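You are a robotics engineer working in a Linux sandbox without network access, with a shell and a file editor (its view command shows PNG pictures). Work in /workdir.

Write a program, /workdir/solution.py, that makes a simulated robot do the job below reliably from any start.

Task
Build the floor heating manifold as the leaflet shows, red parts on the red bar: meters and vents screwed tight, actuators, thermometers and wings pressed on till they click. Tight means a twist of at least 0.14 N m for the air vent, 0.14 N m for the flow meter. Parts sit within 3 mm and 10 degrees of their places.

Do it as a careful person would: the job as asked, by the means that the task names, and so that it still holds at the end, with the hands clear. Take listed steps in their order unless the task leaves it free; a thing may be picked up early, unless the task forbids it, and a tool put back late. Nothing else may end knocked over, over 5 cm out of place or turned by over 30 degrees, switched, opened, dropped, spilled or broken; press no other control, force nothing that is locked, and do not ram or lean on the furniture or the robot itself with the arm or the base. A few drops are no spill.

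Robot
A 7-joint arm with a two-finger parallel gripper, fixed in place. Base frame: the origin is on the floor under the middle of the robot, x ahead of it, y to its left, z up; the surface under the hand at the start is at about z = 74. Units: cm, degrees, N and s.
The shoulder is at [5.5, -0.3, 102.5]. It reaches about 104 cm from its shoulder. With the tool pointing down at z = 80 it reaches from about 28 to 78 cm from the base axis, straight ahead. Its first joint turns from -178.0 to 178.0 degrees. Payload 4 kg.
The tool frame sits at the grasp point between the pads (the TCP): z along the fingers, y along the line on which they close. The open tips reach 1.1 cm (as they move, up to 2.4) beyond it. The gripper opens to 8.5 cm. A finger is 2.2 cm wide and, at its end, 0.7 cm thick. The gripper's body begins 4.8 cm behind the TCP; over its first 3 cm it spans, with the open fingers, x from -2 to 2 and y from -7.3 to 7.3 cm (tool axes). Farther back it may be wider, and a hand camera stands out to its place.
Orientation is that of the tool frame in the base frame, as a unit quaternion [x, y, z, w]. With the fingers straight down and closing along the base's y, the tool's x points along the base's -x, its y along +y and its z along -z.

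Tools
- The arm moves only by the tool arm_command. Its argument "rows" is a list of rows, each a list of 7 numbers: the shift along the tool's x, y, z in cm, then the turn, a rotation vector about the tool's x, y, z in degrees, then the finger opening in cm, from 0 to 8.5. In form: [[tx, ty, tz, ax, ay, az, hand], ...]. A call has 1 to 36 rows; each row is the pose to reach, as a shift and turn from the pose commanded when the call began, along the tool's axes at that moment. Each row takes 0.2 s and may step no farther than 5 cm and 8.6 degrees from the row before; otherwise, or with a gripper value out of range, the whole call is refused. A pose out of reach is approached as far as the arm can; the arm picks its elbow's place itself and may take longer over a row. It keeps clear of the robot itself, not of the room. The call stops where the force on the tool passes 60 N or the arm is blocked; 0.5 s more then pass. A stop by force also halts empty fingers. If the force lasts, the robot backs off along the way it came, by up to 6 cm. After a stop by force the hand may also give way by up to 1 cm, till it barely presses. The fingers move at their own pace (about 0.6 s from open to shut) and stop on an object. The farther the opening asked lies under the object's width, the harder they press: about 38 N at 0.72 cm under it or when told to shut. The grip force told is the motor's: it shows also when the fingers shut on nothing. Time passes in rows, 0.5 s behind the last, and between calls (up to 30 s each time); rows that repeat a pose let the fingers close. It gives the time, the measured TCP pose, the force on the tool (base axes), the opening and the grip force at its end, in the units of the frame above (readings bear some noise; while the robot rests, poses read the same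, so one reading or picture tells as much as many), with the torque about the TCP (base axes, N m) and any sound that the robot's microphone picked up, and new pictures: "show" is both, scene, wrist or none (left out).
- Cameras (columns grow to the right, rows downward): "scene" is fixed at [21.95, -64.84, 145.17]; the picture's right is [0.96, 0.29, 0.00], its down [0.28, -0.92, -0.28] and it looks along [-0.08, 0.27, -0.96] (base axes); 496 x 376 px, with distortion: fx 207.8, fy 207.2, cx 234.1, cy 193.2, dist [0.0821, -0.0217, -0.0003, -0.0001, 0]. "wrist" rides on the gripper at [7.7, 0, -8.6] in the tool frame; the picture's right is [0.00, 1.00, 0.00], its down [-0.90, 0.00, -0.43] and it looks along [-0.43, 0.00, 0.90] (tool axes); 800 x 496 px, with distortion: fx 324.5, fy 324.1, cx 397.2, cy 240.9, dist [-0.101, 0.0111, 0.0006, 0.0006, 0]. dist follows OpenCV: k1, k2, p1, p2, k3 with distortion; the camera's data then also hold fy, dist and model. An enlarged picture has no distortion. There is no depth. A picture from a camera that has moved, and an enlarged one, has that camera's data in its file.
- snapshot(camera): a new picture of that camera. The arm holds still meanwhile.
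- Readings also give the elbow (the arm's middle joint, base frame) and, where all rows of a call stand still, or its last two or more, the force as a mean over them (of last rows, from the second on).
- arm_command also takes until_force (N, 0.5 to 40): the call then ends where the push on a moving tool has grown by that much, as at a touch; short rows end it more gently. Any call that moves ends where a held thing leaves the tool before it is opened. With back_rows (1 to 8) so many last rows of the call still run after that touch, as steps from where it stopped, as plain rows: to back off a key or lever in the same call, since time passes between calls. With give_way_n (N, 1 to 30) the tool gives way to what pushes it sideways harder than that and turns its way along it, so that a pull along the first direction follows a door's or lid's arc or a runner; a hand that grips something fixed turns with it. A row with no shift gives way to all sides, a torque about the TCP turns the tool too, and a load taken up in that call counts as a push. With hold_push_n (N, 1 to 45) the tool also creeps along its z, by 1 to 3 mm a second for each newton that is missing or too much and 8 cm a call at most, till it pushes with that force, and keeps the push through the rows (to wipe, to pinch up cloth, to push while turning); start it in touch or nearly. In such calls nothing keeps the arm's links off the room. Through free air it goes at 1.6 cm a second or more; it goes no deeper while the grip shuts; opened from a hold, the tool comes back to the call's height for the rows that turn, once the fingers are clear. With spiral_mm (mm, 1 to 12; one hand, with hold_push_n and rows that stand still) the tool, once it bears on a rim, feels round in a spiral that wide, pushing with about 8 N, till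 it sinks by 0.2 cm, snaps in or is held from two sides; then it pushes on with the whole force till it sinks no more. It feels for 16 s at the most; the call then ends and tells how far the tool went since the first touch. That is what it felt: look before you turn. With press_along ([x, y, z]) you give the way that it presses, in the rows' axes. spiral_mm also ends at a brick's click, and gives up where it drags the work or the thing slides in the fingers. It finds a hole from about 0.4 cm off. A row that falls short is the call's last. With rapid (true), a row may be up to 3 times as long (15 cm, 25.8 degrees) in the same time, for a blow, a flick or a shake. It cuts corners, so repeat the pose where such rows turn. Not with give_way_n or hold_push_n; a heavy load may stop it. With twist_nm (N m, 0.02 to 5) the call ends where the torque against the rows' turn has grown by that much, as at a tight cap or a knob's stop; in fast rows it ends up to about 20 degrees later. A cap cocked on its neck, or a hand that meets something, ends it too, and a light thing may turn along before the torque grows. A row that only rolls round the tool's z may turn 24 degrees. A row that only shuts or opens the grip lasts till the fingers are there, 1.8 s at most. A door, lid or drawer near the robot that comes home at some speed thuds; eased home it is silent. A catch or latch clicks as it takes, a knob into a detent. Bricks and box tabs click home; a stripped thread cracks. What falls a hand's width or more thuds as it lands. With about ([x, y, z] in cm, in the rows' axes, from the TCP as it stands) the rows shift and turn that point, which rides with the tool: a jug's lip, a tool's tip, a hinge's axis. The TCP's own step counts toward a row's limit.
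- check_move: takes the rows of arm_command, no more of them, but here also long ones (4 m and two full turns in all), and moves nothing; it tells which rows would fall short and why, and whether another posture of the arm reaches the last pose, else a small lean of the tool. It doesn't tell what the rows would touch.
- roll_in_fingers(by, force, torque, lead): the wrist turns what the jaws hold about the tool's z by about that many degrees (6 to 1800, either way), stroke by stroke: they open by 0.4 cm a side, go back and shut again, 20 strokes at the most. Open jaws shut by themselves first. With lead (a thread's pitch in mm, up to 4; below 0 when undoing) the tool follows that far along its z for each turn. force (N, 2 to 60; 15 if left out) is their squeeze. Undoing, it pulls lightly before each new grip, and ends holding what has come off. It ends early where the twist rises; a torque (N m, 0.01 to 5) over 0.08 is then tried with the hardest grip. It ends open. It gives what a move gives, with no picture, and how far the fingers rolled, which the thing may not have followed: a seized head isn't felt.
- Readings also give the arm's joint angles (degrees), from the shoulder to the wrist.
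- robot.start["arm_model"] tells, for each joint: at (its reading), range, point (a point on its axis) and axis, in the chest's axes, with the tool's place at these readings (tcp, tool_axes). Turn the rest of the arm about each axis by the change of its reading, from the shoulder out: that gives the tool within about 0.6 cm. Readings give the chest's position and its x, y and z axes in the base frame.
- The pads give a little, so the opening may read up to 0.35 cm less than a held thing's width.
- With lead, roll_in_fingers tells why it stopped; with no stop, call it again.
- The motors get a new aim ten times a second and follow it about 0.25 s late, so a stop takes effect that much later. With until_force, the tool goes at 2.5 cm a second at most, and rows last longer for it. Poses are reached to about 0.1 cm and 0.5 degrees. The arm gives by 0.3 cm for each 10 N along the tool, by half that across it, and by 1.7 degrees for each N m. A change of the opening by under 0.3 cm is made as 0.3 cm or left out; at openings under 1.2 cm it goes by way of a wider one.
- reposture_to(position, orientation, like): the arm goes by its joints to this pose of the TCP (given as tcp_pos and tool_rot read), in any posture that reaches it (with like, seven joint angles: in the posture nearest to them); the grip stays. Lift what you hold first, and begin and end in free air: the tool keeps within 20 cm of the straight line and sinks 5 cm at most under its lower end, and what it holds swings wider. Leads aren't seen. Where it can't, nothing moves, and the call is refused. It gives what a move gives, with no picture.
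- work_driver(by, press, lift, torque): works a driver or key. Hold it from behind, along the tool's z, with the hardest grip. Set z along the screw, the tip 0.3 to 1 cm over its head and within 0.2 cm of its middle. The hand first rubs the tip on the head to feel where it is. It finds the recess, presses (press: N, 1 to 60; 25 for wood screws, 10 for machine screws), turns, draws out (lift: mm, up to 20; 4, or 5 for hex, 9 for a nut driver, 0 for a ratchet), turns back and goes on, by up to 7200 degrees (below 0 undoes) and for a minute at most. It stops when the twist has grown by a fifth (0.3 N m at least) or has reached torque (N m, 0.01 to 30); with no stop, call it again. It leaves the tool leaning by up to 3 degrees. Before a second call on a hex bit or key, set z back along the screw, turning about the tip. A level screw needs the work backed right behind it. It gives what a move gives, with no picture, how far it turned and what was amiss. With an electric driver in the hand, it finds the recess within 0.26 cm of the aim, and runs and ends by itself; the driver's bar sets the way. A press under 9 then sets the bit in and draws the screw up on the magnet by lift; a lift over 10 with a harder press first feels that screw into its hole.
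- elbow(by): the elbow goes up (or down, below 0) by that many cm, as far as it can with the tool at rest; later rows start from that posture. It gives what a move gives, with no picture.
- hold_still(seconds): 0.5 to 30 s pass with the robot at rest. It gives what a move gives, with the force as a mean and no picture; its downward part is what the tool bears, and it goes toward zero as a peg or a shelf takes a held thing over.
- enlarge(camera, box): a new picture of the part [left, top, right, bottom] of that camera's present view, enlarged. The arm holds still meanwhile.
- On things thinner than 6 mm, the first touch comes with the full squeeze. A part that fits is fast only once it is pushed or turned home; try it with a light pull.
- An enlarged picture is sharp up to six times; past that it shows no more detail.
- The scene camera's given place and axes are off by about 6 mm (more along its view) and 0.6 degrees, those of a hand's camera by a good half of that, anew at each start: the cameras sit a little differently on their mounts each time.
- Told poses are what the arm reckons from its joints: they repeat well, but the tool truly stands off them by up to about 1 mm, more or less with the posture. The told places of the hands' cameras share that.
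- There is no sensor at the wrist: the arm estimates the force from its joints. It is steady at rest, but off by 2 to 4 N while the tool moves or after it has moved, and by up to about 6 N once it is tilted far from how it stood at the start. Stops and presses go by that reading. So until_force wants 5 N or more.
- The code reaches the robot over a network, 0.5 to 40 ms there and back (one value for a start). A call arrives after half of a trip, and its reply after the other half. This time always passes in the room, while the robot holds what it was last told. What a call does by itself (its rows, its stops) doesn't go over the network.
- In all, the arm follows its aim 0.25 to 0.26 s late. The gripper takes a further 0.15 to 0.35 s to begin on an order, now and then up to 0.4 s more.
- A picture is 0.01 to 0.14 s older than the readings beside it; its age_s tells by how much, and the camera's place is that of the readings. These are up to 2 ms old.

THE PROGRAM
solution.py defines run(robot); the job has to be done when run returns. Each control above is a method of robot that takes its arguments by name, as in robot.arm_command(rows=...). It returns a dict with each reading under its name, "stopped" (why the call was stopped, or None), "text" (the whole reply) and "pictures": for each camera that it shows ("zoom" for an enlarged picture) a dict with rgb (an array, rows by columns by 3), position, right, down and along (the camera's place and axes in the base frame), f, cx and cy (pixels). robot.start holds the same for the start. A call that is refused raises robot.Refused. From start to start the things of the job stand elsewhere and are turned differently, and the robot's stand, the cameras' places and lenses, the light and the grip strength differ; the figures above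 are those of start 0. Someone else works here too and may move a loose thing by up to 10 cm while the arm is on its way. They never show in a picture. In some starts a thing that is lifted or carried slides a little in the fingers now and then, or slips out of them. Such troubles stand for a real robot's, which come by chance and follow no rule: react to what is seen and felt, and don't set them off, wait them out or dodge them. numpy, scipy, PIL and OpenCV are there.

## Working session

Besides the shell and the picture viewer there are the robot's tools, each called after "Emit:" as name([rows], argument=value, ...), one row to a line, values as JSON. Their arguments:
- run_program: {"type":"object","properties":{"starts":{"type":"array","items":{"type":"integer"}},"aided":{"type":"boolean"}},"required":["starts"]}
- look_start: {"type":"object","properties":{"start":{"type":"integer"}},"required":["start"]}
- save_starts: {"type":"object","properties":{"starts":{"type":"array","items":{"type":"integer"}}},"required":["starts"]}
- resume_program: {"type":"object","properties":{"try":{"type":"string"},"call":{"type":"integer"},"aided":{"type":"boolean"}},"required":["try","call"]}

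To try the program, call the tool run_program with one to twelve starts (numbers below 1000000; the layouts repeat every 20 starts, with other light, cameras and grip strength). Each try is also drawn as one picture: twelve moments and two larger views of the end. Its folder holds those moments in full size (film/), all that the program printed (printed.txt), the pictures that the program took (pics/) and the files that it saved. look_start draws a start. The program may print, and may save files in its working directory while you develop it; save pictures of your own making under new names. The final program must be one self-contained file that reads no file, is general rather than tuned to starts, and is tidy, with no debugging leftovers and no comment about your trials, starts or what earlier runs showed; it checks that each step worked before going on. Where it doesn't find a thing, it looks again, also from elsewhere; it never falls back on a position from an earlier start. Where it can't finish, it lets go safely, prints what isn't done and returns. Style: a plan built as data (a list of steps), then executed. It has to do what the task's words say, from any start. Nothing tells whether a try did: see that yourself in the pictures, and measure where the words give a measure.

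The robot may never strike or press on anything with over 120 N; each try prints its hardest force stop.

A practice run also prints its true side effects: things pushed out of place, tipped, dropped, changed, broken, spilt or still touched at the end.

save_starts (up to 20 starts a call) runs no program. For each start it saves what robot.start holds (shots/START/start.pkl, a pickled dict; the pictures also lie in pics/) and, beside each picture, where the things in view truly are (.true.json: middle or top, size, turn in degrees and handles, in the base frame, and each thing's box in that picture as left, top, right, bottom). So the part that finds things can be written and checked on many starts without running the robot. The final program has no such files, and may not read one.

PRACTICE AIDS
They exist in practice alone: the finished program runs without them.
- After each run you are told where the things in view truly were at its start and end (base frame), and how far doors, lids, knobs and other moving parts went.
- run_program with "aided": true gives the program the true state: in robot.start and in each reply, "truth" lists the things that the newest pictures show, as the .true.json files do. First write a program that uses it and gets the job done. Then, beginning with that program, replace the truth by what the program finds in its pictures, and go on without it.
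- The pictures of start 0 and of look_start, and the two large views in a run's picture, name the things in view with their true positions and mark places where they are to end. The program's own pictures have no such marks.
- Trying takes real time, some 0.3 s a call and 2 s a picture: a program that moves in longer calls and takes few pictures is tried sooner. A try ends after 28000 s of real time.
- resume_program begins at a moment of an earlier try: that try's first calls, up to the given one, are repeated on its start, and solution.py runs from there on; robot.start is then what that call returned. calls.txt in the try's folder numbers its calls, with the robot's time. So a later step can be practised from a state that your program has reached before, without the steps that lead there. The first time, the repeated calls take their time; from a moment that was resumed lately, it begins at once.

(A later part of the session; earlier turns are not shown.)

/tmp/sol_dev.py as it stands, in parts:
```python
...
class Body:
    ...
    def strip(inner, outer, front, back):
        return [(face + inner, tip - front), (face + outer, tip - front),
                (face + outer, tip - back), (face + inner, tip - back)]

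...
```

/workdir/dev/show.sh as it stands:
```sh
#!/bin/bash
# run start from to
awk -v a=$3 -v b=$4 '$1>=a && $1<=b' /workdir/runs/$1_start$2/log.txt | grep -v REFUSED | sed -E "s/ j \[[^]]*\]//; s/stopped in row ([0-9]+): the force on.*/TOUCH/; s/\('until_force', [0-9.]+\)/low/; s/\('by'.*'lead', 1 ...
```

View /workdir/v/a.png

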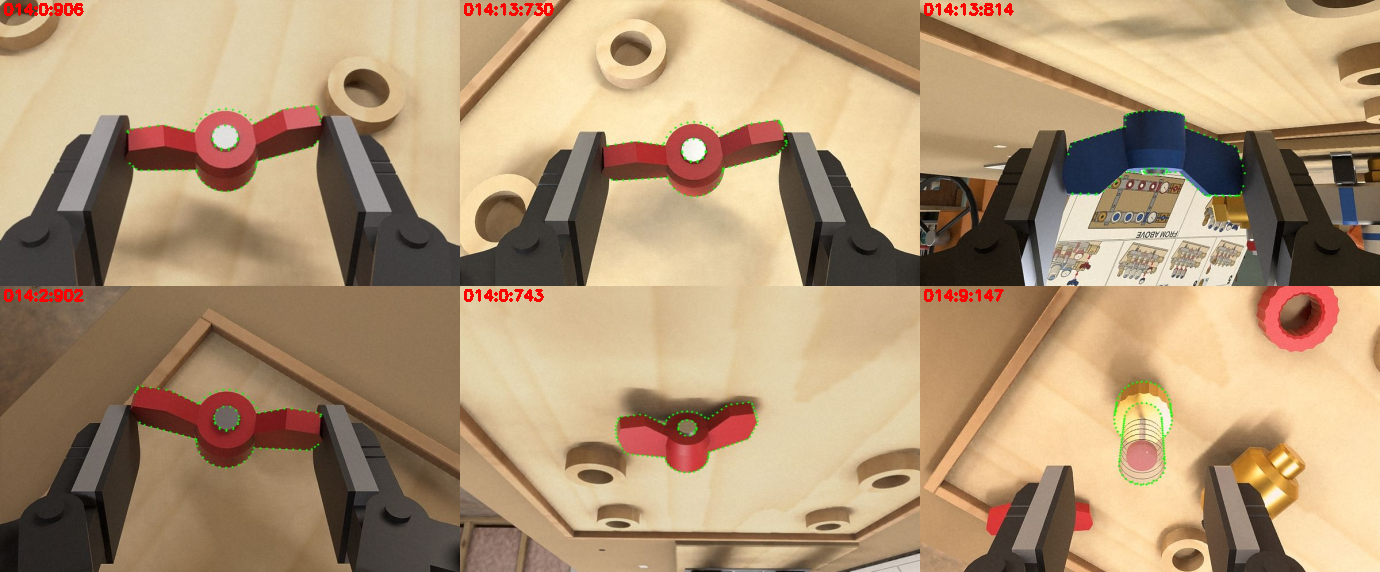

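```bash
cd /workdir; dev/show.sh 014 18 538 587 135 | cut -d' ' -f2,4- | awk 'NR<12 || /roll|MANI|SEAT|TROU/ || NR>42'; dev/show.sh 014 2 640 690 135 | cut -d' ' -f2,4- | grep -E "roll|MANI|SEAT|TROU" | cut -c1-95
```

```text
538 . arm_ [12.76, -60.88, 79.56] F [1.9, -1.9, 2.0] Tz 0.1 g 3.18
539 . arm_ [12.73, -60.78, 81.53] F [2.2, -2.1, -1.9] Tz -0.07 g 3.18
540 . arm_ [12.79, -60.82, 92.7] F [2.5, -2.3, -2.8] Tz -0.09 g 3.18
541 . repo [45.74, -22.92, 95.98] F [1.1, -2.3, 0.5] Tz -0.01 g 3.18
542 . arm_ [45.68, -22.89, 90.17] F [0.2, -1.7, 1.1] Tz 0.12 g 3.18
543 LOAD [0.51, 0.99] moved [0.12 -0.02 -0.28] [-1.16 -0.47 6.88] err [0.18 -0.03 0.22] tilt 1/1 yaw 141/-126.0
544 MANIFOLD [0.89] moved [0.07 -0.11 0.09] err [0.04 -0.06 0.05] tilt 0/0 yaw 44/44.0
545 . arm_ [45.7, -22.98, 89.49] F [1.2, -0.5, 0.4] Tz -0.02 g 3.18
546 . arm_ low [45.71, -22.93, 86.46] F [3.2, -1.3, 1.0] Tz 0.16 g 3.18 TOUCH
547 . arm_ ('hold_push_n', 8) ('spiral_mm', 3) [45.23, -22.75, 86.44] F [-0.7, -3.3, 8.9] Tz 0.03 g 3.15 the tool went since the 
548 . arm_ [45.23, -22.75, 86.44] F [-0.1, -4.2, 5.1] Tz 0.07 g 3.15
552 . roll [45.37, -23.15, 86.46] F [1.5, 0.1, 0.5] Tz -0.06 g 4.77 fingers rolled: 100.0 strokes: 2
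554 . roll [45.38, -23.17, 86.43] F [3.3, -2.0, -1.3] Tz -0.01 g 4.77 fingers rolled: 100.0 strokes: 2
556 . roll [45.36, -23.13, 86.43] F [1.7, -1.3, 1.6] Tz 0.0 g 4.81 fingers rolled: 100.0 strokes: 2
558 . roll [45.32, -23.21, 86.42] F [0.6, -0.3, 0.9] Tz -0.11 g 4.77 fingers rolled: 100.0 strokes: 2
560 . roll [45.4, -23.16, 86.31] F [1.3, -1.7, 1.0] Tz -0.04 g 4.81 fingers rolled: 100.0 strokes: 2
562 . roll [45.34, -23.21, 86.41] F [0.3, -1.1, 1.1] Tz -0.14 g 4.77 fingers rolled: 100.0 strokes: 2
564 . roll [45.37, -23.13, 86.28] F [2.6, -1.4, -0.4] Tz 0.08 g 4.77 fingers rolled: 100.0 strokes: 2
566 . roll [45.39, -23.14, 86.23] F [2.1, -2.2, 1.2] Tz -0.05 g 4.77 fingers rolled: 100.0 strokes: 2
568 . roll [45.33, -23.17, 86.19] F [1.8, -0.8, 1.1] Tz 0.01 g 4.77 fingers rolled: 100.0 strokes: 2
570 . roll [45.31, -23.22, 86.16] F [3.0, -2.4, 0.4] Tz 0.08 g 4.77 fingers rolled: 100.0 strokes: 2
572 . roll [45.34, -23.24, 86.17] F [1.3, -1.6, -0.1] Tz -0.04 g 4.77 fingers rolled: 100.0 strokes: 2
574 . roll [45.33, -23.26, 86.14] F [0.7, -0.5, 0.2] Tz -0.04 g 4.77 fingers rolled: 100.0 strokes: 2
576 . roll [45.38, -23.18, 86.03] F [1.1, -0.4, 0.3] Tz 0.01 g 4.77 fingers rolled: 100.0 strokes: 2
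578 . roll [45.37, -23.12, 86.06] F [0.9, -0.7, 2.3] Tz 0.03 g 4.81 fingers rolled: 100.0 strokes: 2
580 . roll [45.68, -22.86, 86.04] F [0.3, -0.9, 1.3] Tz -0.07 g 4.77 fingers rolled: 21.0 strokes: 2 stopped: the twist at the wr
581 . arm_ [45.77, -22.99, 93.61] F [1.6, -1.3, 1.1] Tz -0.06 g 4.44
582 MANIFOLD [0.35] moved [0. 0. 0.] err [0.34 -0.16 0.05] tilt 0/0 yaw 44/44.0
582 TROUBLE in height_on_seat : the manifold has moved
583 . arm_ [45.82, -22.93, 99.56] F [1.3, -0.9, 0.7] Tz 0.02 g 4.44
584 . arm_ [45.79, -22.95, 93.53] F [2.5, -0.8, 0.5] Tz 0.08 g 4.44
585 MANIFOLD [0.62] moved [0.16 0.28 0.96] err [0.29 0.12 0.05] tilt 0/0 yaw 45/44.0
586 SEAT None [0.21, 0.24, 0.23, 0.21] err [0.25 0.2 -0.02] tilt 0/0 yaw 150/-115.0
586 TROUBLE in make_fast : the part is not on its seat
587 . arm_ [45.83, -22.91, 99.61] F [2.3, -1.0, 1.1] Tz -0.05 g 4.44
644 MANIFOLD [0.88] moved [0.07 -0.05 0.03] err [0.09 0.26 -0.01] tilt 0/0 yaw 138/138.0
652 . roll [25.99, -39.76, 86.33] F [0.0, 1.4, -0.4] Tz 0.05 g 4.8 fingers rolled: 100.0 stroke
654 . roll [26.01, -39.66, 86.36] F [0.5, 0.8, -0.8] Tz 0.15 g 4.76 fingers rolled: 100.0 strok
656 . roll [26.0, -39.75, 86.35] F [1.7, 1.3, 0.4] Tz 0.17 g 4.76 fingers rolled: 100.0 strokes
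658 . roll [26.05, -39.67, 86.23] F [0.1, 1.0, -0.9] Tz 0.2 g 4.76 fingers rolled: 100.0 stroke
660 . roll [26.0, -39.72, 86.22] F [1.3, 1.5, 1.1] Tz 0.08 g 4.76 fingers rolled: 100.0 strokes
662 . roll [26.0, -39.72, 86.19] F [1.0, 0.5, -0.7] Tz 0.03 g 4.76 fingers rolled: 100.0 stroke
664 . roll [26.01, -39.72, 86.19] F [0.7, 1.2, -0.3] Tz 0.03 g 4.76 fingers rolled: 100.0 strok
666 . roll [25.97, -39.75, 86.16] F [1.0, 1.1, -0.8] Tz 0.06 g 4.8 fingers rolled: 100.0 stroke
668 . roll [26.0, -39.76, 86.05] F [0.7, 1.8, -1.4] Tz 0.07 g 4.76 fingers rolled: 100.0 stroke
670 . roll [26.0, -39.69, 86.1] F [1.1, 0.3, -2.0] Tz 0.06 g 4.8 fingers rolled: 100.0 strokes:
672 . roll [25.99, -39.72, 86.06] F [0.9, 0.8, 0.4] Tz 0.03 g 4.76 fingers rolled: 100.0 stroke
674 . roll [26.0, -39.69, 86.0] F [0.6, -0.3, -0.4] Tz 0.08 g 4.8 fingers rolled: 100.0 strokes
676 . roll [25.99, -39.76, 85.99] F [-0.2, 0.3, 0.1] Tz 0.08 g 4.76 fingers rolled: 100.0 strok
678 . roll [26.02, -39.7, 85.94] F [0.9, 0.6, -1.1] Tz -0.02 g 4.76 fingers rolled: 100.0 strok
680 . roll [25.74, -39.75, 85.98] F [0.7, -0.1, -1.7] Tz 0.02 g 4.76 fingers rolled: 21.0 strok
682 MANIFOLD [0.24] moved [0. 0. 0.] err [-0.21 0.16 -0.01] tilt 0/0 yaw 138/137.0
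682 TROUBLE in height_on_seat : the manifold has moved
685 MANIFOLD [0.78] moved [-0.1 -0.35 -0.69] err [0.08 0.32 -0.01] tilt 0/0 yaw 137/137.0
686 SEAT 0.19 [0.99, 0.99, 0.99, 0.48] err [0.02 0.22 -0.07] tilt 0/0 yaw -88/32.0
```

```bash
cd /workdir; for a in "2 236 312" "6 555 660"; do dev/show.sh 014 $a 900 | grep -v " \. " | python -c "
import sys,re
for l in sys.stdin:
    if 'SURVEY' in l: l=l[:l.index('[(')]+str([m for m in re.findall(r'\(.(\w+)., (-?\d+), (-?\d+), (\d+)\)',l) if m[0] in ('mete','vent')]).replace(chr(39),'')
    print(l.strip()[:150])
" | grep -v TROUBLE | head -24; echo; done; dev/show.sh 014 16 330 340 140;  dev/show.sh 014 16 380 387 140
```

```text
237 649 SURVEY [39.7 -39.92 80.94] (20,) 16 [(mete, 39, -45, 97)]
243 662 SURVEY [38.9 -44.61 76.46] (12,) 16 [(mete, 39, -45, 97)]
250 674 SURVEY [38.85 -44.62 76.47] (12,) 16 [(mete, 39, -45, 96)]
257 687 SURVEY [38.77 -44.63 76.42] (12,) 16 [(mete, 39, -45, 97)]
264 700 SURVEY [38.84 -44.64 76.48] (12,) 16 [(mete, 39, -45, 97)]
271 712 SURVEY [38.74 -44.59 76.47] (12,) 16 [(mete, 39, -45, 97)]
278 725 SURVEY [38.87 -44.63 76.47] (12,) 16 [(mete, 39, -45, 97)]
285 738 SURVEY [38.85 -44.63 76.48] (12,) 16 [(mete, 39, -45, 97)]
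292 750 SURVEY [38.84 -44.63 76.48] (12,) 16 [(mete, 39, -45, 97)]
299 763 SURVEY [38.76 -44.56 76.48] (12,) 16 [(mete, 39, -45, 97)]
300 765 PLAN flow meter [38.84 -44.61 76.48] tilt 97 -> [46.84 -23.82 76.08] tilt 97 cost 44.3 w 2.6 o 3.4 lean 11 11
304 771 CONFIRM True [0.87] moved [0.18 -0.05 0.] err [-0.78 -4.66 -7.52] tilt 97/0 yaw 79/-69.0
312 783 LOAD [0.56, 0.76] moved [-0.42 -0.25 0.91] [7.62 -1.25 1.06] err [9.25 18.77 -6.27] tilt 89/0 yaw 135/-69.0

558 1319 PLAN air vent [72.04 23.48 75.59] tilt 90 -> [18.2 55.29 74.6] tilt 0 cost 34.5 w 3.2 o 4.8 lean -36 54
561 1325 CONFIRM True [0.98] moved [0.01 0.03 0.] err [0.05 0.01 -0.] tilt 90/90 yaw -172/-83.0
571 1346 LOAD [0.77, 0.99] moved [0.03 0.1 -0.04] [-2.87 -2.69 1.62] err [-0.04 -0.05 0.16] tilt 3/3 yaw 97/-175.0
575 1351 PLAN air vent [18.21 55.28 77.42] tilt 0 -> [40.09 25.4 80.94] tilt 0 cost 1.5 w 3.2 o 4.8 lean 0 0
580 1362 CONFIRM True [0.97] moved [0.11 0.13 0.] err [0.02 0.01 0.02] tilt 0/0 yaw 100/-172.0
588 1373 LOAD [0.74, 0.98] moved [0.09 0.04 -0.19] [0.71 -0.17 -3.59] err [0.08 0.02 0.18] tilt 1/1 yaw 62/146.0
589 1373 MANIFOLD [0.95] moved [0.01 -0. 0.01] err [0.05 -0.01 0.02] tilt 0/0 yaw -47/-47.0
625 1555 MANIFOLD [0.95] moved [0.01 -0.18 -0.44] err [0.04 -0.02 0.02] tilt 0/0 yaw -47/-47.0
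626 1555 SEAT 0.14 [0.98, 0.98, 0.98, 0.53] err [-0.01 -0.06 -0.04] tilt 0/0 yaw 58/145.0
626 1555 DONE air vent at 10.5 cm on the red bar
626 1555 STEP air vent at 10.5 cm on the blue bar
632 1567 SURVEY [40.09 25.4 80.94] (20,) 8 [(vent, 36, 45, 72)]
638 1586 SURVEY [35.51 45.42 76.13] (12,) 7 []
645 1601 SURVEY [57.32 14.13 74.75] (20,) 7 []
651 1622 SURVEY [34.74 38.18 78.12] (20,) 8 [(vent, 15, 60, 0)]
651 1622 PLAN air vent [14.78 59.52 77.42] tilt 0 -> [47.23 32.02 80.94] tilt 0 cost 1.1 w 3.2 o 4.8 lean 0 0
654 1628 CONFIRM True [0.95] moved [0.06 -0.05 0.] err [0.03 -0.03 0.02] tilt 0/0 yaw 2/-133.0

 330 913 MANIFOLD [0.91] moved [-0. -0.01 0.05] err [-0.15 -0.1 -0.03] tilt 0/0 yaw -134/-134.0
 331 913 SEAT 0.01 [0.82, 0.83, 0.5, 0.55] err [-0.17 0.03 -0.14] tilt 0/0 yaw -134/172.0
 331 913 DONE locking ring at 5 cm on the red bar
 331 913 STEP valve insert at -5 cm on the blue bar
 331 913 PLAN valve insert [7.4 -63.12 76.02] tilt 0 -> [36.48 -51.71 80.87] tilt 0 cost 0.9 w 2.3 o 3.9 lean 0 0
 332 916 . arm_ [22.42, -51.87, 94.55] F [-0.1, -0.2, -0.6] Tz -0.12 g 3.88
 333 920 . repo [7.4, -63.09, 85.91] F [-1.2, 1.2, -0.4] Tz 0.06 g 3.88
 334 920 . arm_ [7.39, -63.16, 84.22] F [-0.7, 0.5, -0.4] Tz -0.04 g 3.88
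 335 921 . arm_ [7.39, -63.1, 84.18] F [-0.8, 0.5, -1.2] Tz -0.06 g 3.88
 336 921 CONFIRM True [0.94] moved [-0.02 0.02 -0.] err [-0.22 -0.1 -0.08] tilt 0/2 yaw -7/-35.0
 337 925 . arm_ low [7.38, -63.11, 78.13] F [0.8, 1.4, -0.4] Tz 0.09 g 3.88
 338 926 . arm_ [7.39, -63.11, 78.14] F [0.8, 1.4, -0.4] Tz 0.1 g 0.0
 339 928 . arm_ [7.39, -63.12, 78.14] F [0.8, 1.4, -0.3] Tz 0.1 g 3.88
 339 928 TROUBLE in advance : the fingers missed the part
 340 929 . arm_ [7.38, -63.07, 84.19] F [-0.5, 0.6, -0.6] Tz -0.04 g 3.88
 340 929 PLAN valve insert [10.99 -69.1 76.01] tilt 0 -> [36.48 -51.71 80.87] tilt 0 cost 0.9 w 2.3 o 3.9 lean 0 0
 380 986 . arm_ low [7.87, -66.89, 79.07] F [-0.4, 0.7, -0.2] Tz 0.2 g 3.84 TOUCH
 381 988 . arm_ [7.84, -66.79, 85.01] F [-1.6, 1.2, -1.9] Tz -0.19 g 3.84
 382 990 . repo [17.33, -63.52, 96.03] F [-0.8, 0.4, -1.1] Tz -0.13 g 3.84
 384 998 . repo [12.24, -57.75, 95.97] F [-1.5, -1.3, 0.0] Tz 0.2 g 3.84
 386 1003 . repo [0.98, -64.48, 97.12] F [0.8, -0.7, -1.0] Tz 0.14 g 3.84
 387 1003 SURVEY [7.81 -66.85 76.01] (12,) 11 [('actu', 9, -84, 90), ('actu', 20, -82, 90), ('wing', -4, -72, 0), ('actu', 17, -66, 90), ('v
 387 1003 TROUBLE in advance : the fingers met something on the way to the part
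```

```bash
cd /workdir; wc -l dev/src/*.py dev/hooks.py; cat dev/build.sh; cat dev/ed.py; cat dev/src/00_head.py dev/src/10_solid.py
```

```text
   112 dev/src/00_head.py
   184 dev/src/10_solid.py
   113 dev/src/20_things.py
   102 dev/src/25_plan.py
   329 dev/src/30_vision.py
   254 dev/src/35_search.py
    98 dev/src/40_kin.py
   351 dev/src/45_relief.py
   158 dev/src/50_arm.py
   408 dev/src/60_fitter.py
    83 dev/hooks.py
  2192 total
#!/bin/bash
cd /workdir; cat dev/src/*.py > solution.py
if [ "$1" != final ]; then cat dev/hooks.py >> solution.py; [ -n "$1" ] && echo "$1" >> solution.py; fi
python -c "import solution" && wc -l solution.py; rm -rf __pycache__
def sub(f,a,b,n=1):
    import glob
    p=glob.glob('/workdir/dev/src/%s*'%f)[0] if f[0].isdigit() else '/workdir/dev/'+f
    s=open(p).read(); assert a in s,(f,a); open(p,'w').write(s.replace(a,b) if n==0 else s.replace(a,b,n))
def cut(f,a,b,new):
    import glob
    p=glob.glob('/workdir/dev/src/%s*'%f)[0]; s=open(p).read(); i=s.index(a); j=s.index(b,i) if b else len(s); open(p,'w').write(s[:i]+new+s[j:])
"""Builds the floor heating manifold in the order of its leaflet.

The hand camera is calibrated on the manifold's bores. Parts are found by fitting solid models to
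enlarged pictures. Each part is gripped in a way that also lets it be set upright on its place,
measured again in the fingers, put on by touch, then screwed or pressed home and looked at.
Units: cm, degrees, N.
"""
from collections import Counter
from contextlib import suppress
from dataclasses import dataclass, field, replace
from functools import cached_property, lru_cache
from itertools import product

import cv2
import numpy as np
from scipy.ndimage import gaussian_filter, gaussian_filter1d, maximum_filter
from scipy.optimize import least_squares
from scipy.spatial.transform import Rotation

cv2.setNumThreads(1)

EX, EY, UP = np.eye(3)


class Trouble(Exception):
    """A step did not work out; it may be tried again."""


# ---------------------------------------------------------------------------------------------
# Poses (4 x 4 matrices; all helpers also take stacks of them)
# ---------------------------------------------------------------------------------------------

def unit(v):
    v = np.asarray(v, float)
    return v / np.maximum(np.linalg.norm(v, axis=-1, keepdims=True), 1e-12)


def wrap(angle, period=360.0):
    return (angle + period / 2) % period - period / 2


def heading(v):
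    v = np.asarray(v)
    return np.degrees(np.arctan2(v[..., 1], v[..., 0]))


def level(angle):
    """The horizontal unit vector with this heading."""
    return np.array([np.cos(np.radians(angle)), np.sin(np.radians(angle)), 0.0])


def angle_between(a, b):
    return np.degrees(np.arccos(np.clip((unit(a) * unit(b)).sum(-1), -1, 1)))


def shift(v):
    v = np.asarray(v, float)
    pose = np.tile(np.eye(4), v.shape[:-1] + (1, 1))
    pose[..., :3, 3] = v
    return pose


def turn(axis, angle):
    """The rotation about a unit axis through the origin."""
    a = np.radians(np.asarray(angle, float))[..., None, None]
    k = np.zeros((4, 4))
    k[:3, :3] = np.cross(np.eye(3), axis)
    return np.eye(4) + np.sin(a) * k + (1 - np.cos(a)) * (k @ k)


def make_pose(rotation, position):
    pose = shift(position)
    pose[..., :3, :3] = rotation
    return pose


def twist(x):
    """The pose of a shift (cm) and a rotation vector (degrees)."""
    return make_pose(Rotation.from_rotvec(x[..., 3:], degrees=True).as_matrix(), x[..., :3])


def untwist(pose):
    return np.r_[pose[:3, 3], Rotation.from_matrix(pose[:3, :3]).as_rotvec(degrees=True)]


def inverse(pose):
    return np.linalg.inv(pose)


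def apply(pose, points):
    return np.asarray(points, float) @ np.swapaxes(pose[..., :3, :3], -1, -2) + (
        pose[..., None, :3, 3] if pose.ndim > 2 else pose[:3, 3])


def raised(pose, height):
    return shift(height * UP) @ pose


def near(a, b, distance=0.18, angle=1.0):
    """Whether two poses, or those of two stacks, are about the same."""
    turned = np.linalg.norm((a - b)[..., :3, :3], axis=(-2, -1)) / np.sqrt(2)
    return (np.linalg.norm((a - b)[..., :3, 3], axis=-1) < distance) & (np.degrees(turned) < angle)


FLIP = turn(EY, 180)


def hand_down(facing, lean=0.0):
    """The tool pointing down, its camera on the side opposite to `facing`; it leans that way."""
    return turn(UP, facing) @ turn(EY, -lean) @ FLIP


# ---------------------------------------------------------------------------------------------
# Solid models
# ---------------------------------------------------------------------------------------------

WOOD, RED, BLUE, BRASS, WHITE, GLASS, DARK, STEEL, UNSEEN = range(9)


def spaced(a, b, step):
    """Evenly spaced points between two ends, the ends left out."""
    count = max(1, round(np.linalg.norm(np.subtract(b, a)) / step))
    return a + np.multiply.outer((np.arange(count) + 0.5) / count, np.subtract(b, a))


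class Lathe:
    """A turned piece: rows of radius, height and the colour of the face up to the next row."""

    def __init__(self, profile, at=(0, 0)):
        self.at = np.r_[at, 0.0]
        self.r, self.z = np.array([row[:2] for row in profile], float).T
        self.colours = np.array([row[2] for row in profile[:-1]])
        self.colour = self.colours.max()
        self.centre = self.at + UP * (self.z.min() + self.z.max()) / 2
        self.radius = np.hypot(self.r.max(), np.ptp(self.z) / 2)
        self.hull = np.vstack([self.circle(r, z, 0.4)[0] for r, z in zip(self.r, self.z)])

    def hit(self, origins, rays):
        """The distance along each ray to this piece (infinite for a miss) and its colour there."""
        x, y, z = (origins - self.at).T[..., None]
        dx, dy, dz = rays.T[..., None]
        dz = np.where(np.abs(dz) < 1e-4, 1e-4, dz)
        r, dr = self.r[:-1], np.diff(self.r)
        t, dt = (self.z[:-1] - z) / dz, np.diff(self.z) / dz
        x, y, dx, dy = x + t * dx, y + t * dy, dt * dx, dt * dy
        a, b = dx * dx + dy * dy - dr * dr + 1e-12, x * dx + y * dy - r * dr
        square = b * b - a * (x * x + y * y - r * r)
        s = (np.multiply.outer([-1, 1], np.sqrt(np.abs(square))) - b) / a
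        t = t + s * dt
        t = np.where((square >= 0) & (s >= 0) & (s <= 1) & (t > 0), t, np.inf).min(0)
        return t.min(1), self.colours[t.argmin(1)]

    def circle(self, r, z, step):
        a = np.linspace(0, 2 * np.pi, max(8, round(2 * np.pi * r / step)), endpoint=False)
        out = np.c_[np.cos(a), np.sin(a), 0 * a]
        return self.at + r * out + z * UP, np.cross(UP, out)

    def lines(self, eye, step):
        """Points and tangents of the lines that may show as edges from there."""
        lines = [self.circle(r, z, step) for r, z in zip(self.r, self.z) if r > 0]
        eye = eye - self.at
        for r, z, dr, dz in zip(self.r, self.z, np.diff(self.r), np.diff(self.z)):
            grazing = (r + dr * (eye[2] - z) / dz) / (np.hypot(*eye[:2]) + 1e-6) if dz else 1
            for side in (1, -1) if abs(grazing) < 1 else ():
                out = level(heading(eye) + side * np.degrees(np.arccos(grazing)))
                low, along = self.at + r * out + z * UP, dr * out + dz * UP
                points = spaced(low, low + along, step)
                lines.append((points, np.tile(unit(along), (len(points), 1))))
        return lines

    def skin(self, step):
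        rows = np.c_[self.r, self.z]
        rings = np.vstack([rows] + [spaced(a, b, step) for a, b in zip(rows, rows[1:])])
        return np.vstack([self.circle(r, z, step)[0] for r, z in rings])


class Prism:
    """A convex outline, drawn out along a vector."""

    def __init__(self, outline, along, colour):
        self.outline, self.along = np.array(outline, float), np.array(along, float)
        self.colour = colour
        self.hull = np.vstack([self.outline, self.outline + self.along])
        self.centre = self.hull.mean(0)
        self.radius = np.linalg.norm(self.hull - self.centre, axis=1).max()
        self.sides = np.roll(self.outline, -1, 0) - self.outline
        face = np.cross(self.sides[0], self.sides[1])
        normals = unit(np.vstack([np.cross(self.sides, self.along), face, face]))
        anchors = np.vstack([self.outline, self.outline[0], self.outline[0] + self.along])
        self.normals = normals * np.sign(((anchors - self.centre) * normals).sum(1))[:, None]
        self.offsets = (anchors * self.normals).sum(1)

    def hit(self, origins, rays):
        rate = rays @ self.normals.T + 1e-12
        t = (self.offsets - origins @ self.normals.T) / rate
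        enter, leave = np.where(rate < 0, t, 0).max(1), np.where(rate > 0, t, np.inf).min(1)
        return np.where(enter < leave, enter, np.inf), np.full(len(rays), self.colour)

    def lines(self, eye, step):
        starts = np.vstack([self.hull, self.outline])
        runs = np.vstack([self.sides, self.sides, np.tile(self.along, (len(self.sides), 1))])
        lines = [(spaced(start, start + run, step), unit(run)) for start, run in zip(starts, runs)]
        return [(points, np.tile(tangent, (len(points), 1))) for points, tangent in lines]

    def skin(self, step):
        rim = np.vstack([self.outline] + [spaced(a, a + side, step)
                                          for a, side in zip(self.outline, self.sides)])
        first, normal = self.outline[0], self.normals[-1]
        axes = np.array([unit(self.sides[0]), np.cross(normal, unit(self.sides[0]))])
        flat = (self.outline - first) @ axes.T
        grid = np.meshgrid(*[spaced(a, b, step) for a, b in zip(flat.min(0), flat.max(0))])
        face = first + np.stack(grid, -1).reshape(-1, 2) @ axes
        face = face[(face @ self.normals.T - self.offsets).max(1) < 1e-6]
        depths = np.vstack([0 * self.along, spaced(0 * self.along, self.along, step), self.along])
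        return np.vstack([face, face + self.along, (rim[:, None] + depths).reshape(-1, 3)])


def box(x, y, z, colour):
    return Prism([(x[i], y[j], z[0]) for i, j in ((0, 0), (1, 0), (1, 1), (0, 1))],
                 (0, 0, z[1] - z[0]), colour)


class Shape:
    """A rigid thing made of pieces; `grain` is the spacing of the points that stand for it."""

    def __init__(self, pieces, grain=0.2):
        self.pieces, self.grain = pieces, grain
        self.hulls = [piece.hull for piece in pieces]
        self.hull = np.vstack(self.hulls)
        self.centre = (self.hull.min(0) + self.hull.max(0)) / 2
        self.radius = np.linalg.norm(self.hull - self.centre, axis=1).max() + 0.05
        self.sprites = {}

    @cached_property
    def skin(self):
        return np.vstack([piece.skin(0.14) for piece in self.pieces]).astype(np.float32)

    def sprite(self, toward, step):
        """The points and colours that show from this direction, on a grid across it.

        The third value is a quadratic form: the squared area of a point, from nearby directions.
        """
        key = (*np.round(unit(toward) * 10).astype(int), step)
        if key not in self.sprites:
            toward = unit(key[:3])
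            right = unit(np.cross(toward, [0.31, 0.52, 0.8]))
            ticks = spaced(-self.radius, self.radius, step)
            grid = np.stack(np.meshgrid(ticks, ticks), -1).reshape(-1, 2)
            origins = self.centre + 2 * self.radius * toward + grid @ [right, np.cross(toward, right)]
            depth, colour, _ = cast([Body(self, np.eye(4))], origins, np.tile(-toward, (len(grid), 1)))
            met = np.isfinite(depth) & (colour != WOOD)
            points = origins[met] - depth[met, None] * toward
            form = np.linalg.inv(np.cov(points.T) + 0.01 * np.eye(3))
            self.sprites[key] = (points.astype(np.float32), colour[met].astype(np.int8),
                                 step ** 4 * form / (toward @ form @ toward))
        return self.sprites[key]


@dataclass(eq=False)
class Body:
    shape: Shape
    pose: np.ndarray

    @property
    def centre(self):
        return apply(self.pose, self.shape.centre)

    @property
    def tilt(self):
        return angle_between(self.pose[:3, 2], UP)


def rays_near(thing, origins, rays):
    """The indices of the rays that pass through a thing's bounding sphere."""
    offset = thing.centre - origins
    return np.flatnonzero((offset ** 2).sum(1) - (offset * rays).sum(1) ** 2 < thing.radius ** 2)


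def cast(bodies, origins, rays):
    """What each ray meets first: the distance, the colour and the index of the body."""
    origins = np.broadcast_to(origins, rays.shape)
    depth, colour, owner = np.full(len(rays), np.inf), np.full(len(rays), WOOD), np.full(len(rays), -1)
    for index, body in enumerate(bodies):
        rotation = body.pose[:3, :3]
        starts, runs = (origins - body.pose[:3, 3]) @ rotation, rays @ rotation
        close = rays_near(body.shape, starts, runs)
        for piece in body.shape.pieces if len(close) else ():
            some = close[rays_near(piece, starts[close], runs[close])]
            if len(some):
                t, shade = piece.hit(starts[some], runs[some])
                first = t < depth[some]
                some = some[first]
                depth[some], colour[some], owner[some] = t[first], shade[first], index
    return depth, colour, owner
```

```bash
cd /workdir; cat dev/src/20_things.py dev/src/25_plan.py
```

```text
# ---------------------------------------------------------------------------------------------
# The things of the job and the hand. A part's origin is the middle of its underside, z its axis.
# ---------------------------------------------------------------------------------------------

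def thermometer_shape(colour):
    return Shape([Lathe([(0, 0, STEEL), (0.75, 0, STEEL), (0.75, 1.23, colour), (2, 1.23, colour),
                         (2, 2.67, colour), (1.89, 2.76, colour), (1.72, 2.76, WHITE), (0, 2.76)])])


def wing_shape(colour):
    plate = [(0.8, 0.32), (2.49, 0.9), (2.7, 1.77), (2.5, 2.3), (1.61, 2.3), (0.8, 1.63)]
    hub = Lathe([(0.42, 1.2, colour), (0.42, 0, colour), (0.92, 0, colour), (0.92, 1.58, colour),
                 (0.35, 1.58, STEEL), (0.35, 1.68, STEEL), (0, 1.68)])
    return Shape([hub] + [Prism([(side * x, -0.285, z) for x, z in plate], 0.57 * EY, colour)
                          for side in (1, -1)], 0.15)


def manifold_shape():
    def square(half):
        corners = [(half, half - 0.33), (half - 0.33, half), (0.33 - half, half), (-half, half - 0.33)]
        return corners + [(-a, -b) for a, b in corners]

    def hexagon(radius):
        return [radius * level(angle)[:2] for angle in range(0, 360, 60)]

    pieces = [box((-19, 14), (-8.5, 8.5), (0, BOARD_TOP), WOOD)]
    for y, colour in ((-BAR, RED), (BAR, BLUE)):
        lengths = [(-12.75, 12.42, square(1.6), STEEL), (-8.25, -7.15, square(1.63), colour),
                   (-18.9, -12.75, hexagon(1.65), BRASS), (12.42, 13.55, hexagon(1.4), BRASS)]
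        pieces += [Prism([(start, y + a, 5.19 + b) for a, b in section], (end - start) * EX, shade)
                   for start, end, section, shade in lengths]
        pieces += [box((x - 0.9, x + 0.9), (y - 1.9, y + 1.9), (BOARD_TOP, 3.7), UNSEEN) for x in (-8, 8)]
        pieces += [Lathe([(1.33, 6.8, BRASS), (1.33, 7.68, BRASS), (0.95, PORT_TOP, BRASS),
                          (0.85, 7.66, DARK), (0.85, 6.9, DARK), (0, 6.9)], (x, y))
                   for x in (FIRST_PORT, *MIDDLE_PORTS, END_PORT)]
        pieces.append(Lathe([(1, 6.5, BRASS), (1, 7.15, BRASS), (0.39, 7.15, STEEL),
                             (0.39, 8.05, STEEL), (0.28, 8.2, STEEL), (0, 8.2)], (STEM, y)))
    return Shape(pieces, 0.3)


def tray_shape(holders):
    x, y = TRAY_HALF
    rims = [box(*spans, (0, TRAY_RIM), WOOD) for side in (1, -1)
            for spans in (((side * (x - RIM_WIDTH), side * x), (-y, y)),
                          ((-x, x), (side * (y - RIM_WIDTH), side * y)))]
    rings = [Lathe([(1.5, TRAY_FLOOR, WOOD), (1.5, 1.4, WOOD), (0.87, 1.4, WOOD), (0.87, TRAY_FLOOR)], at)
             for at in holders]
    return Shape([box((-x, x), (-y, y), (0, TRAY_FLOOR), WOOD)] + rims + rings)


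TRAY_HALF, TRAY_FLOOR, TRAY_RIM, RIM_WIDTH = np.array([12.35, 13.35]), 0.6, 1.5, 0.5
HOLDERS = {RED: [(7.5, -8), (7.5, 0), (7.5, 8), (-7.5, -8), (-7.5, 0)],
           BLUE: [(0, -8), (0, 0), (0, 8), (-7.5, 0), (-7.5, 8)]}
TRAY = {colour: tray_shape(holders) for colour, holders in HOLDERS.items()}
LEAFLET = Shape([Prism([(-7, -21.2, 0), (7, -21.2, 0), (7, -21.2, 26.6)], 42.4 * EY, WHITE)], 1.0)
BAR, STEM, FIRST_PORT, MIDDLE_PORTS, END_PORT = 5.0, -16.0, -10.5, (-5.0, 0.0, 5.0), 10.5
BOARD_TOP, PORT_TOP = 1.4, 7.76
MANIFOLD = manifold_shape()
METER = Shape([Lathe([(0, 0, BRASS), (0.745, 0, BRASS), (0.745, 0.88, BRASS), (1.22, 0.88, BRASS),
                      (1.22, 2.24, BRASS), (0.79, 2.24, GLASS), (0.79, 5.86, GLASS),
                      (0.6, 6.1, GLASS), (0, 6.1)])])
RING = Shape([Lathe([(0.845, 0, RED), (1.475, 0, RED), (1.475, 1.2, RED), (0.845, 1.2, RED),
                     (0.845, 0)])], 0.15)
INSERT = Shape([Lathe([(0, 0, BRASS), (0.72, 0, BRASS), (0.72, 0.85, BRASS), (1.135, 0.85, BRASS),
                       (1.135, 2.12, BRASS), (1.035, 2.22, BRASS), (0.24, 2.22, STEEL),
                       (0.24, 2.9, STEEL), (0, 2.9)])], 0.15)
VENT = Shape([Lathe([(0, 0, BRASS), (0.755, 0, BRASS), (0.755, 0.88, BRASS), (1.2, 0.88, BRASS),
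                     (1.575, 1.24, BRASS), (1.6, 4.39, BRASS), (1.285, 4.84, BRASS),
                     (0.485, 4.84, DARK), (0.485, 5.63, DARK), (0, 5.63)])])
ACTUATOR = Shape([Lathe([(0, 1.6, GLASS), (1.5, 1.6, GLASS), (1.5, 0, WHITE), (2, 0, WHITE),
                         (2, 0.6, BLUE), (2, 1.07, WHITE), (2, 4.8, WHITE), (1.75, 5.18, WHITE),
                         (1.06, 5.18, BLUE), (1.06, 5.6, BLUE), (0, 5.6)])])
THERMOMETER = {colour: thermometer_shape(colour) for colour in (RED, BLUE)}
WING = {colour: wing_shape(colour) for colour in (RED, BLUE)}


def tip_reach(gap):
    """How far the fingertips stand beyond the TCP at this opening."""
    return np.sqrt(5.75 ** 2 - (gap / 2 - 0.55) ** 2) - 3.3


def finger_pieces(gap):
    """The pads with their brackets, and the links behind them."""
    face, tip = gap / 2, tip_reach(gap)

    def slab(outline, half):
        return [Prism([(-half, side * y, z) for y, z in outline], 2 * half * EX, UNSEEN)
                for side in (1, -1)]

    def strip(inner, outer, front, back):
        return [(face + inner, tip - front), (face + outer, tip - front),
                (face + outer, tip - back), (face + inner, tip - back)]

    pads = slab(strip(0, 0.75, 0, 3.9), 1.1) + slab(strip(0.75, 1.3, 0.65, 3.9), 0.8)
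    links = slab([(face + 0.1, tip - 3.9), (face + 1.45, tip - 3.9), (face + 2.9, tip - 4.55),
                  (face + 3.15, tip - 5.1), (7.0, -7.3), (7.0, -9.0), (1.0, -9.0)], 1.4)
    links += slab([(face + 0.1, tip - 4.0), (face + 1.35, tip - 4.0), (2.2, -8.5), (0.7, -8.5)], 1.95)
    return pads, links


HAND_BODY = [box((-1.95, 1.95), (-1.9, 1.9), (-9.7, -4.8), UNSEEN),
             Lathe([(0, -9.6, UNSEEN), (3.8, -9.6, UNSEEN), (3.8, -24, UNSEEN), (4.7, -27)]),
             box((3.5, 9.8), (-2.2, 2.2), (-12.5, -8.0), UNSEEN),
             box((-5.5, -3.2), (-1.8, 1.8), (-12.8, -8.3), UNSEEN),
             box((3.5, 8.7), (-4.8, 4.8), (-18.4, -13), UNSEEN)]


@lru_cache(maxsize=32)
def finger_shape(gap):
    pads, links = finger_pieces(gap)
    return Shape(pads + links, 0.4)


# ---------------------------------------------------------------------------------------------
# The parts and the plan
# ---------------------------------------------------------------------------------------------

@dataclass(frozen=True)
class Grip:
    """A stretch of a part's axis at which the pads can take it, and the part's width there.

    With an azimuth, the pads must close in that direction (0 is along the part's y).
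    """
    width: float
    low: float
    high: float
    azimuth: float = None


@dataclass(eq=False)
class Kind:
    """`rests` holds the tilts at which it stays on a flat floor; `tip` where the tips end in a
    grip from above; `colour` is what it is searched by."""
    name: str
    shape: Shape
    colour: int
    rests: tuple
    tip: float
    grip: Grip
    side_grip: Grip = None

    @property
    def length(self):
        return self.shape.hull[:, 2].max()

    @property
    def round(self):
        return self.grip.azimuth is None


@dataclass(eq=False)
class Part(Body):
    kind: Kind = None


NAMES = {RED: "red", BLUE: "blue"}
FLOW_METER = Kind("flow meter", METER, BRASS, (0, 97), 1.15, Grip(2.44, 0.88, 2.24))
LOCKING_RING = Kind("locking ring", RING, RED, (0, 90), 0.3, Grip(2.95, 0, 1.2))
VALVE_INSERT = Kind("valve insert", INSERT, BRASS, (0, 90), 1.2, Grip(2.27, 0.85, 2.2))
AIR_VENT = Kind("air vent", VENT, BRASS, (0, 90), 2.6, Grip(3.2, 1.24, 4.39))
VALVE_ACTUATOR = Kind("actuator", ACTUATOR, BLUE, (0, 90, 180), 2.6, Grip(4.0, 0, 4.8))
THERMOMETERS = {colour: Kind(f"{name} thermometer", THERMOMETER[colour], colour, (0, 45, 90, 180), 1.4,
                             Grip(4.0, 1.23, 2.7)) for colour, name in NAMES.items()}
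WINGS = {colour: Kind(f"{name} wing", WING[colour], colour, (0, 101), 0.35,
                      Grip(1.84, 0, 1.58, 0), Grip(5.4, 1.6, 1.95, 90)) for colour, name in NAMES.items()}


@dataclass(eq=False)
class Step:
    """A part, the tray that it comes in, its place on the manifold and how it is fixed there.

    Heights of its underside: `entry` where it meets its seat, `home` where it ends. `slack` is
    how far it must slide in to count as entered. `tips` tells with what opening, and at what
    height on the part, the fingertips can press on it; `turns` the ways in which it may point.
    """
    kind: Kind
    tray: int
    place: tuple
    fixing: str
    entry: float
    home: float
    slack: float
    tips: tuple = None
    turns: tuple = None
    part: Part = field(default=None, init=False)
    hand: np.ndarray = field(default=None, init=False)
    fast: bool = field(default=False, init=False)
    moves: int = field(default=0, init=False)

    @property
    def sweep(self):
        """How far the hand rolls either way while it fixes the part."""
        return 50 if self.fixing == "screw" else 0

    def seat(self, manifold):
        return manifold.pose @ shift([*self.place, self.home])

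    def __str__(self):
        return f"{self.kind.name} at {self.place[0]:g} cm on the {'red' if self.place[1] < 0 else 'blue'} bar"


def leaflet_steps():
    bars = ((RED, -BAR), (BLUE, BAR))
    return [
        *(Step(FLOW_METER, RED, (x, -BAR), "screw", PORT_TOP, 6.95, 0.12) for x in MIDDLE_PORTS),
        *(Step(LOCKING_RING, RED, (x, -BAR), "lay", 13.05, 9.19, 1.0, (1.9, 1.2)) for x in MIDDLE_PORTS),
        *(Step(VALVE_INSERT, BLUE, (x, BAR), "push", PORT_TOP, 6.9, 0.12, (0.9, 2.22)) for x in MIDDLE_PORTS),
        *(Step(AIR_VENT, tray, (END_PORT, y), "screw", PORT_TOP, 6.92, 0.12) for tray, y in bars),
        *(Step(VALVE_ACTUATOR, BLUE, (x, BAR), "click", 9.8, 6.85, 2.3, (0, 5.6)) for x in MIDDLE_PORTS),
        *(Step(THERMOMETERS[tray], tray, (FIRST_PORT, y), "click", PORT_TOP, 6.92, 0.05, (0, 2.76), (0,))
          for tray, y in bars),
        *(Step(WINGS[tray], tray, (STEM, y), "click", 8.2, 7.2, 0.1, (0, 1.88), (0, 180)) for tray, y in bars),
    ]
```

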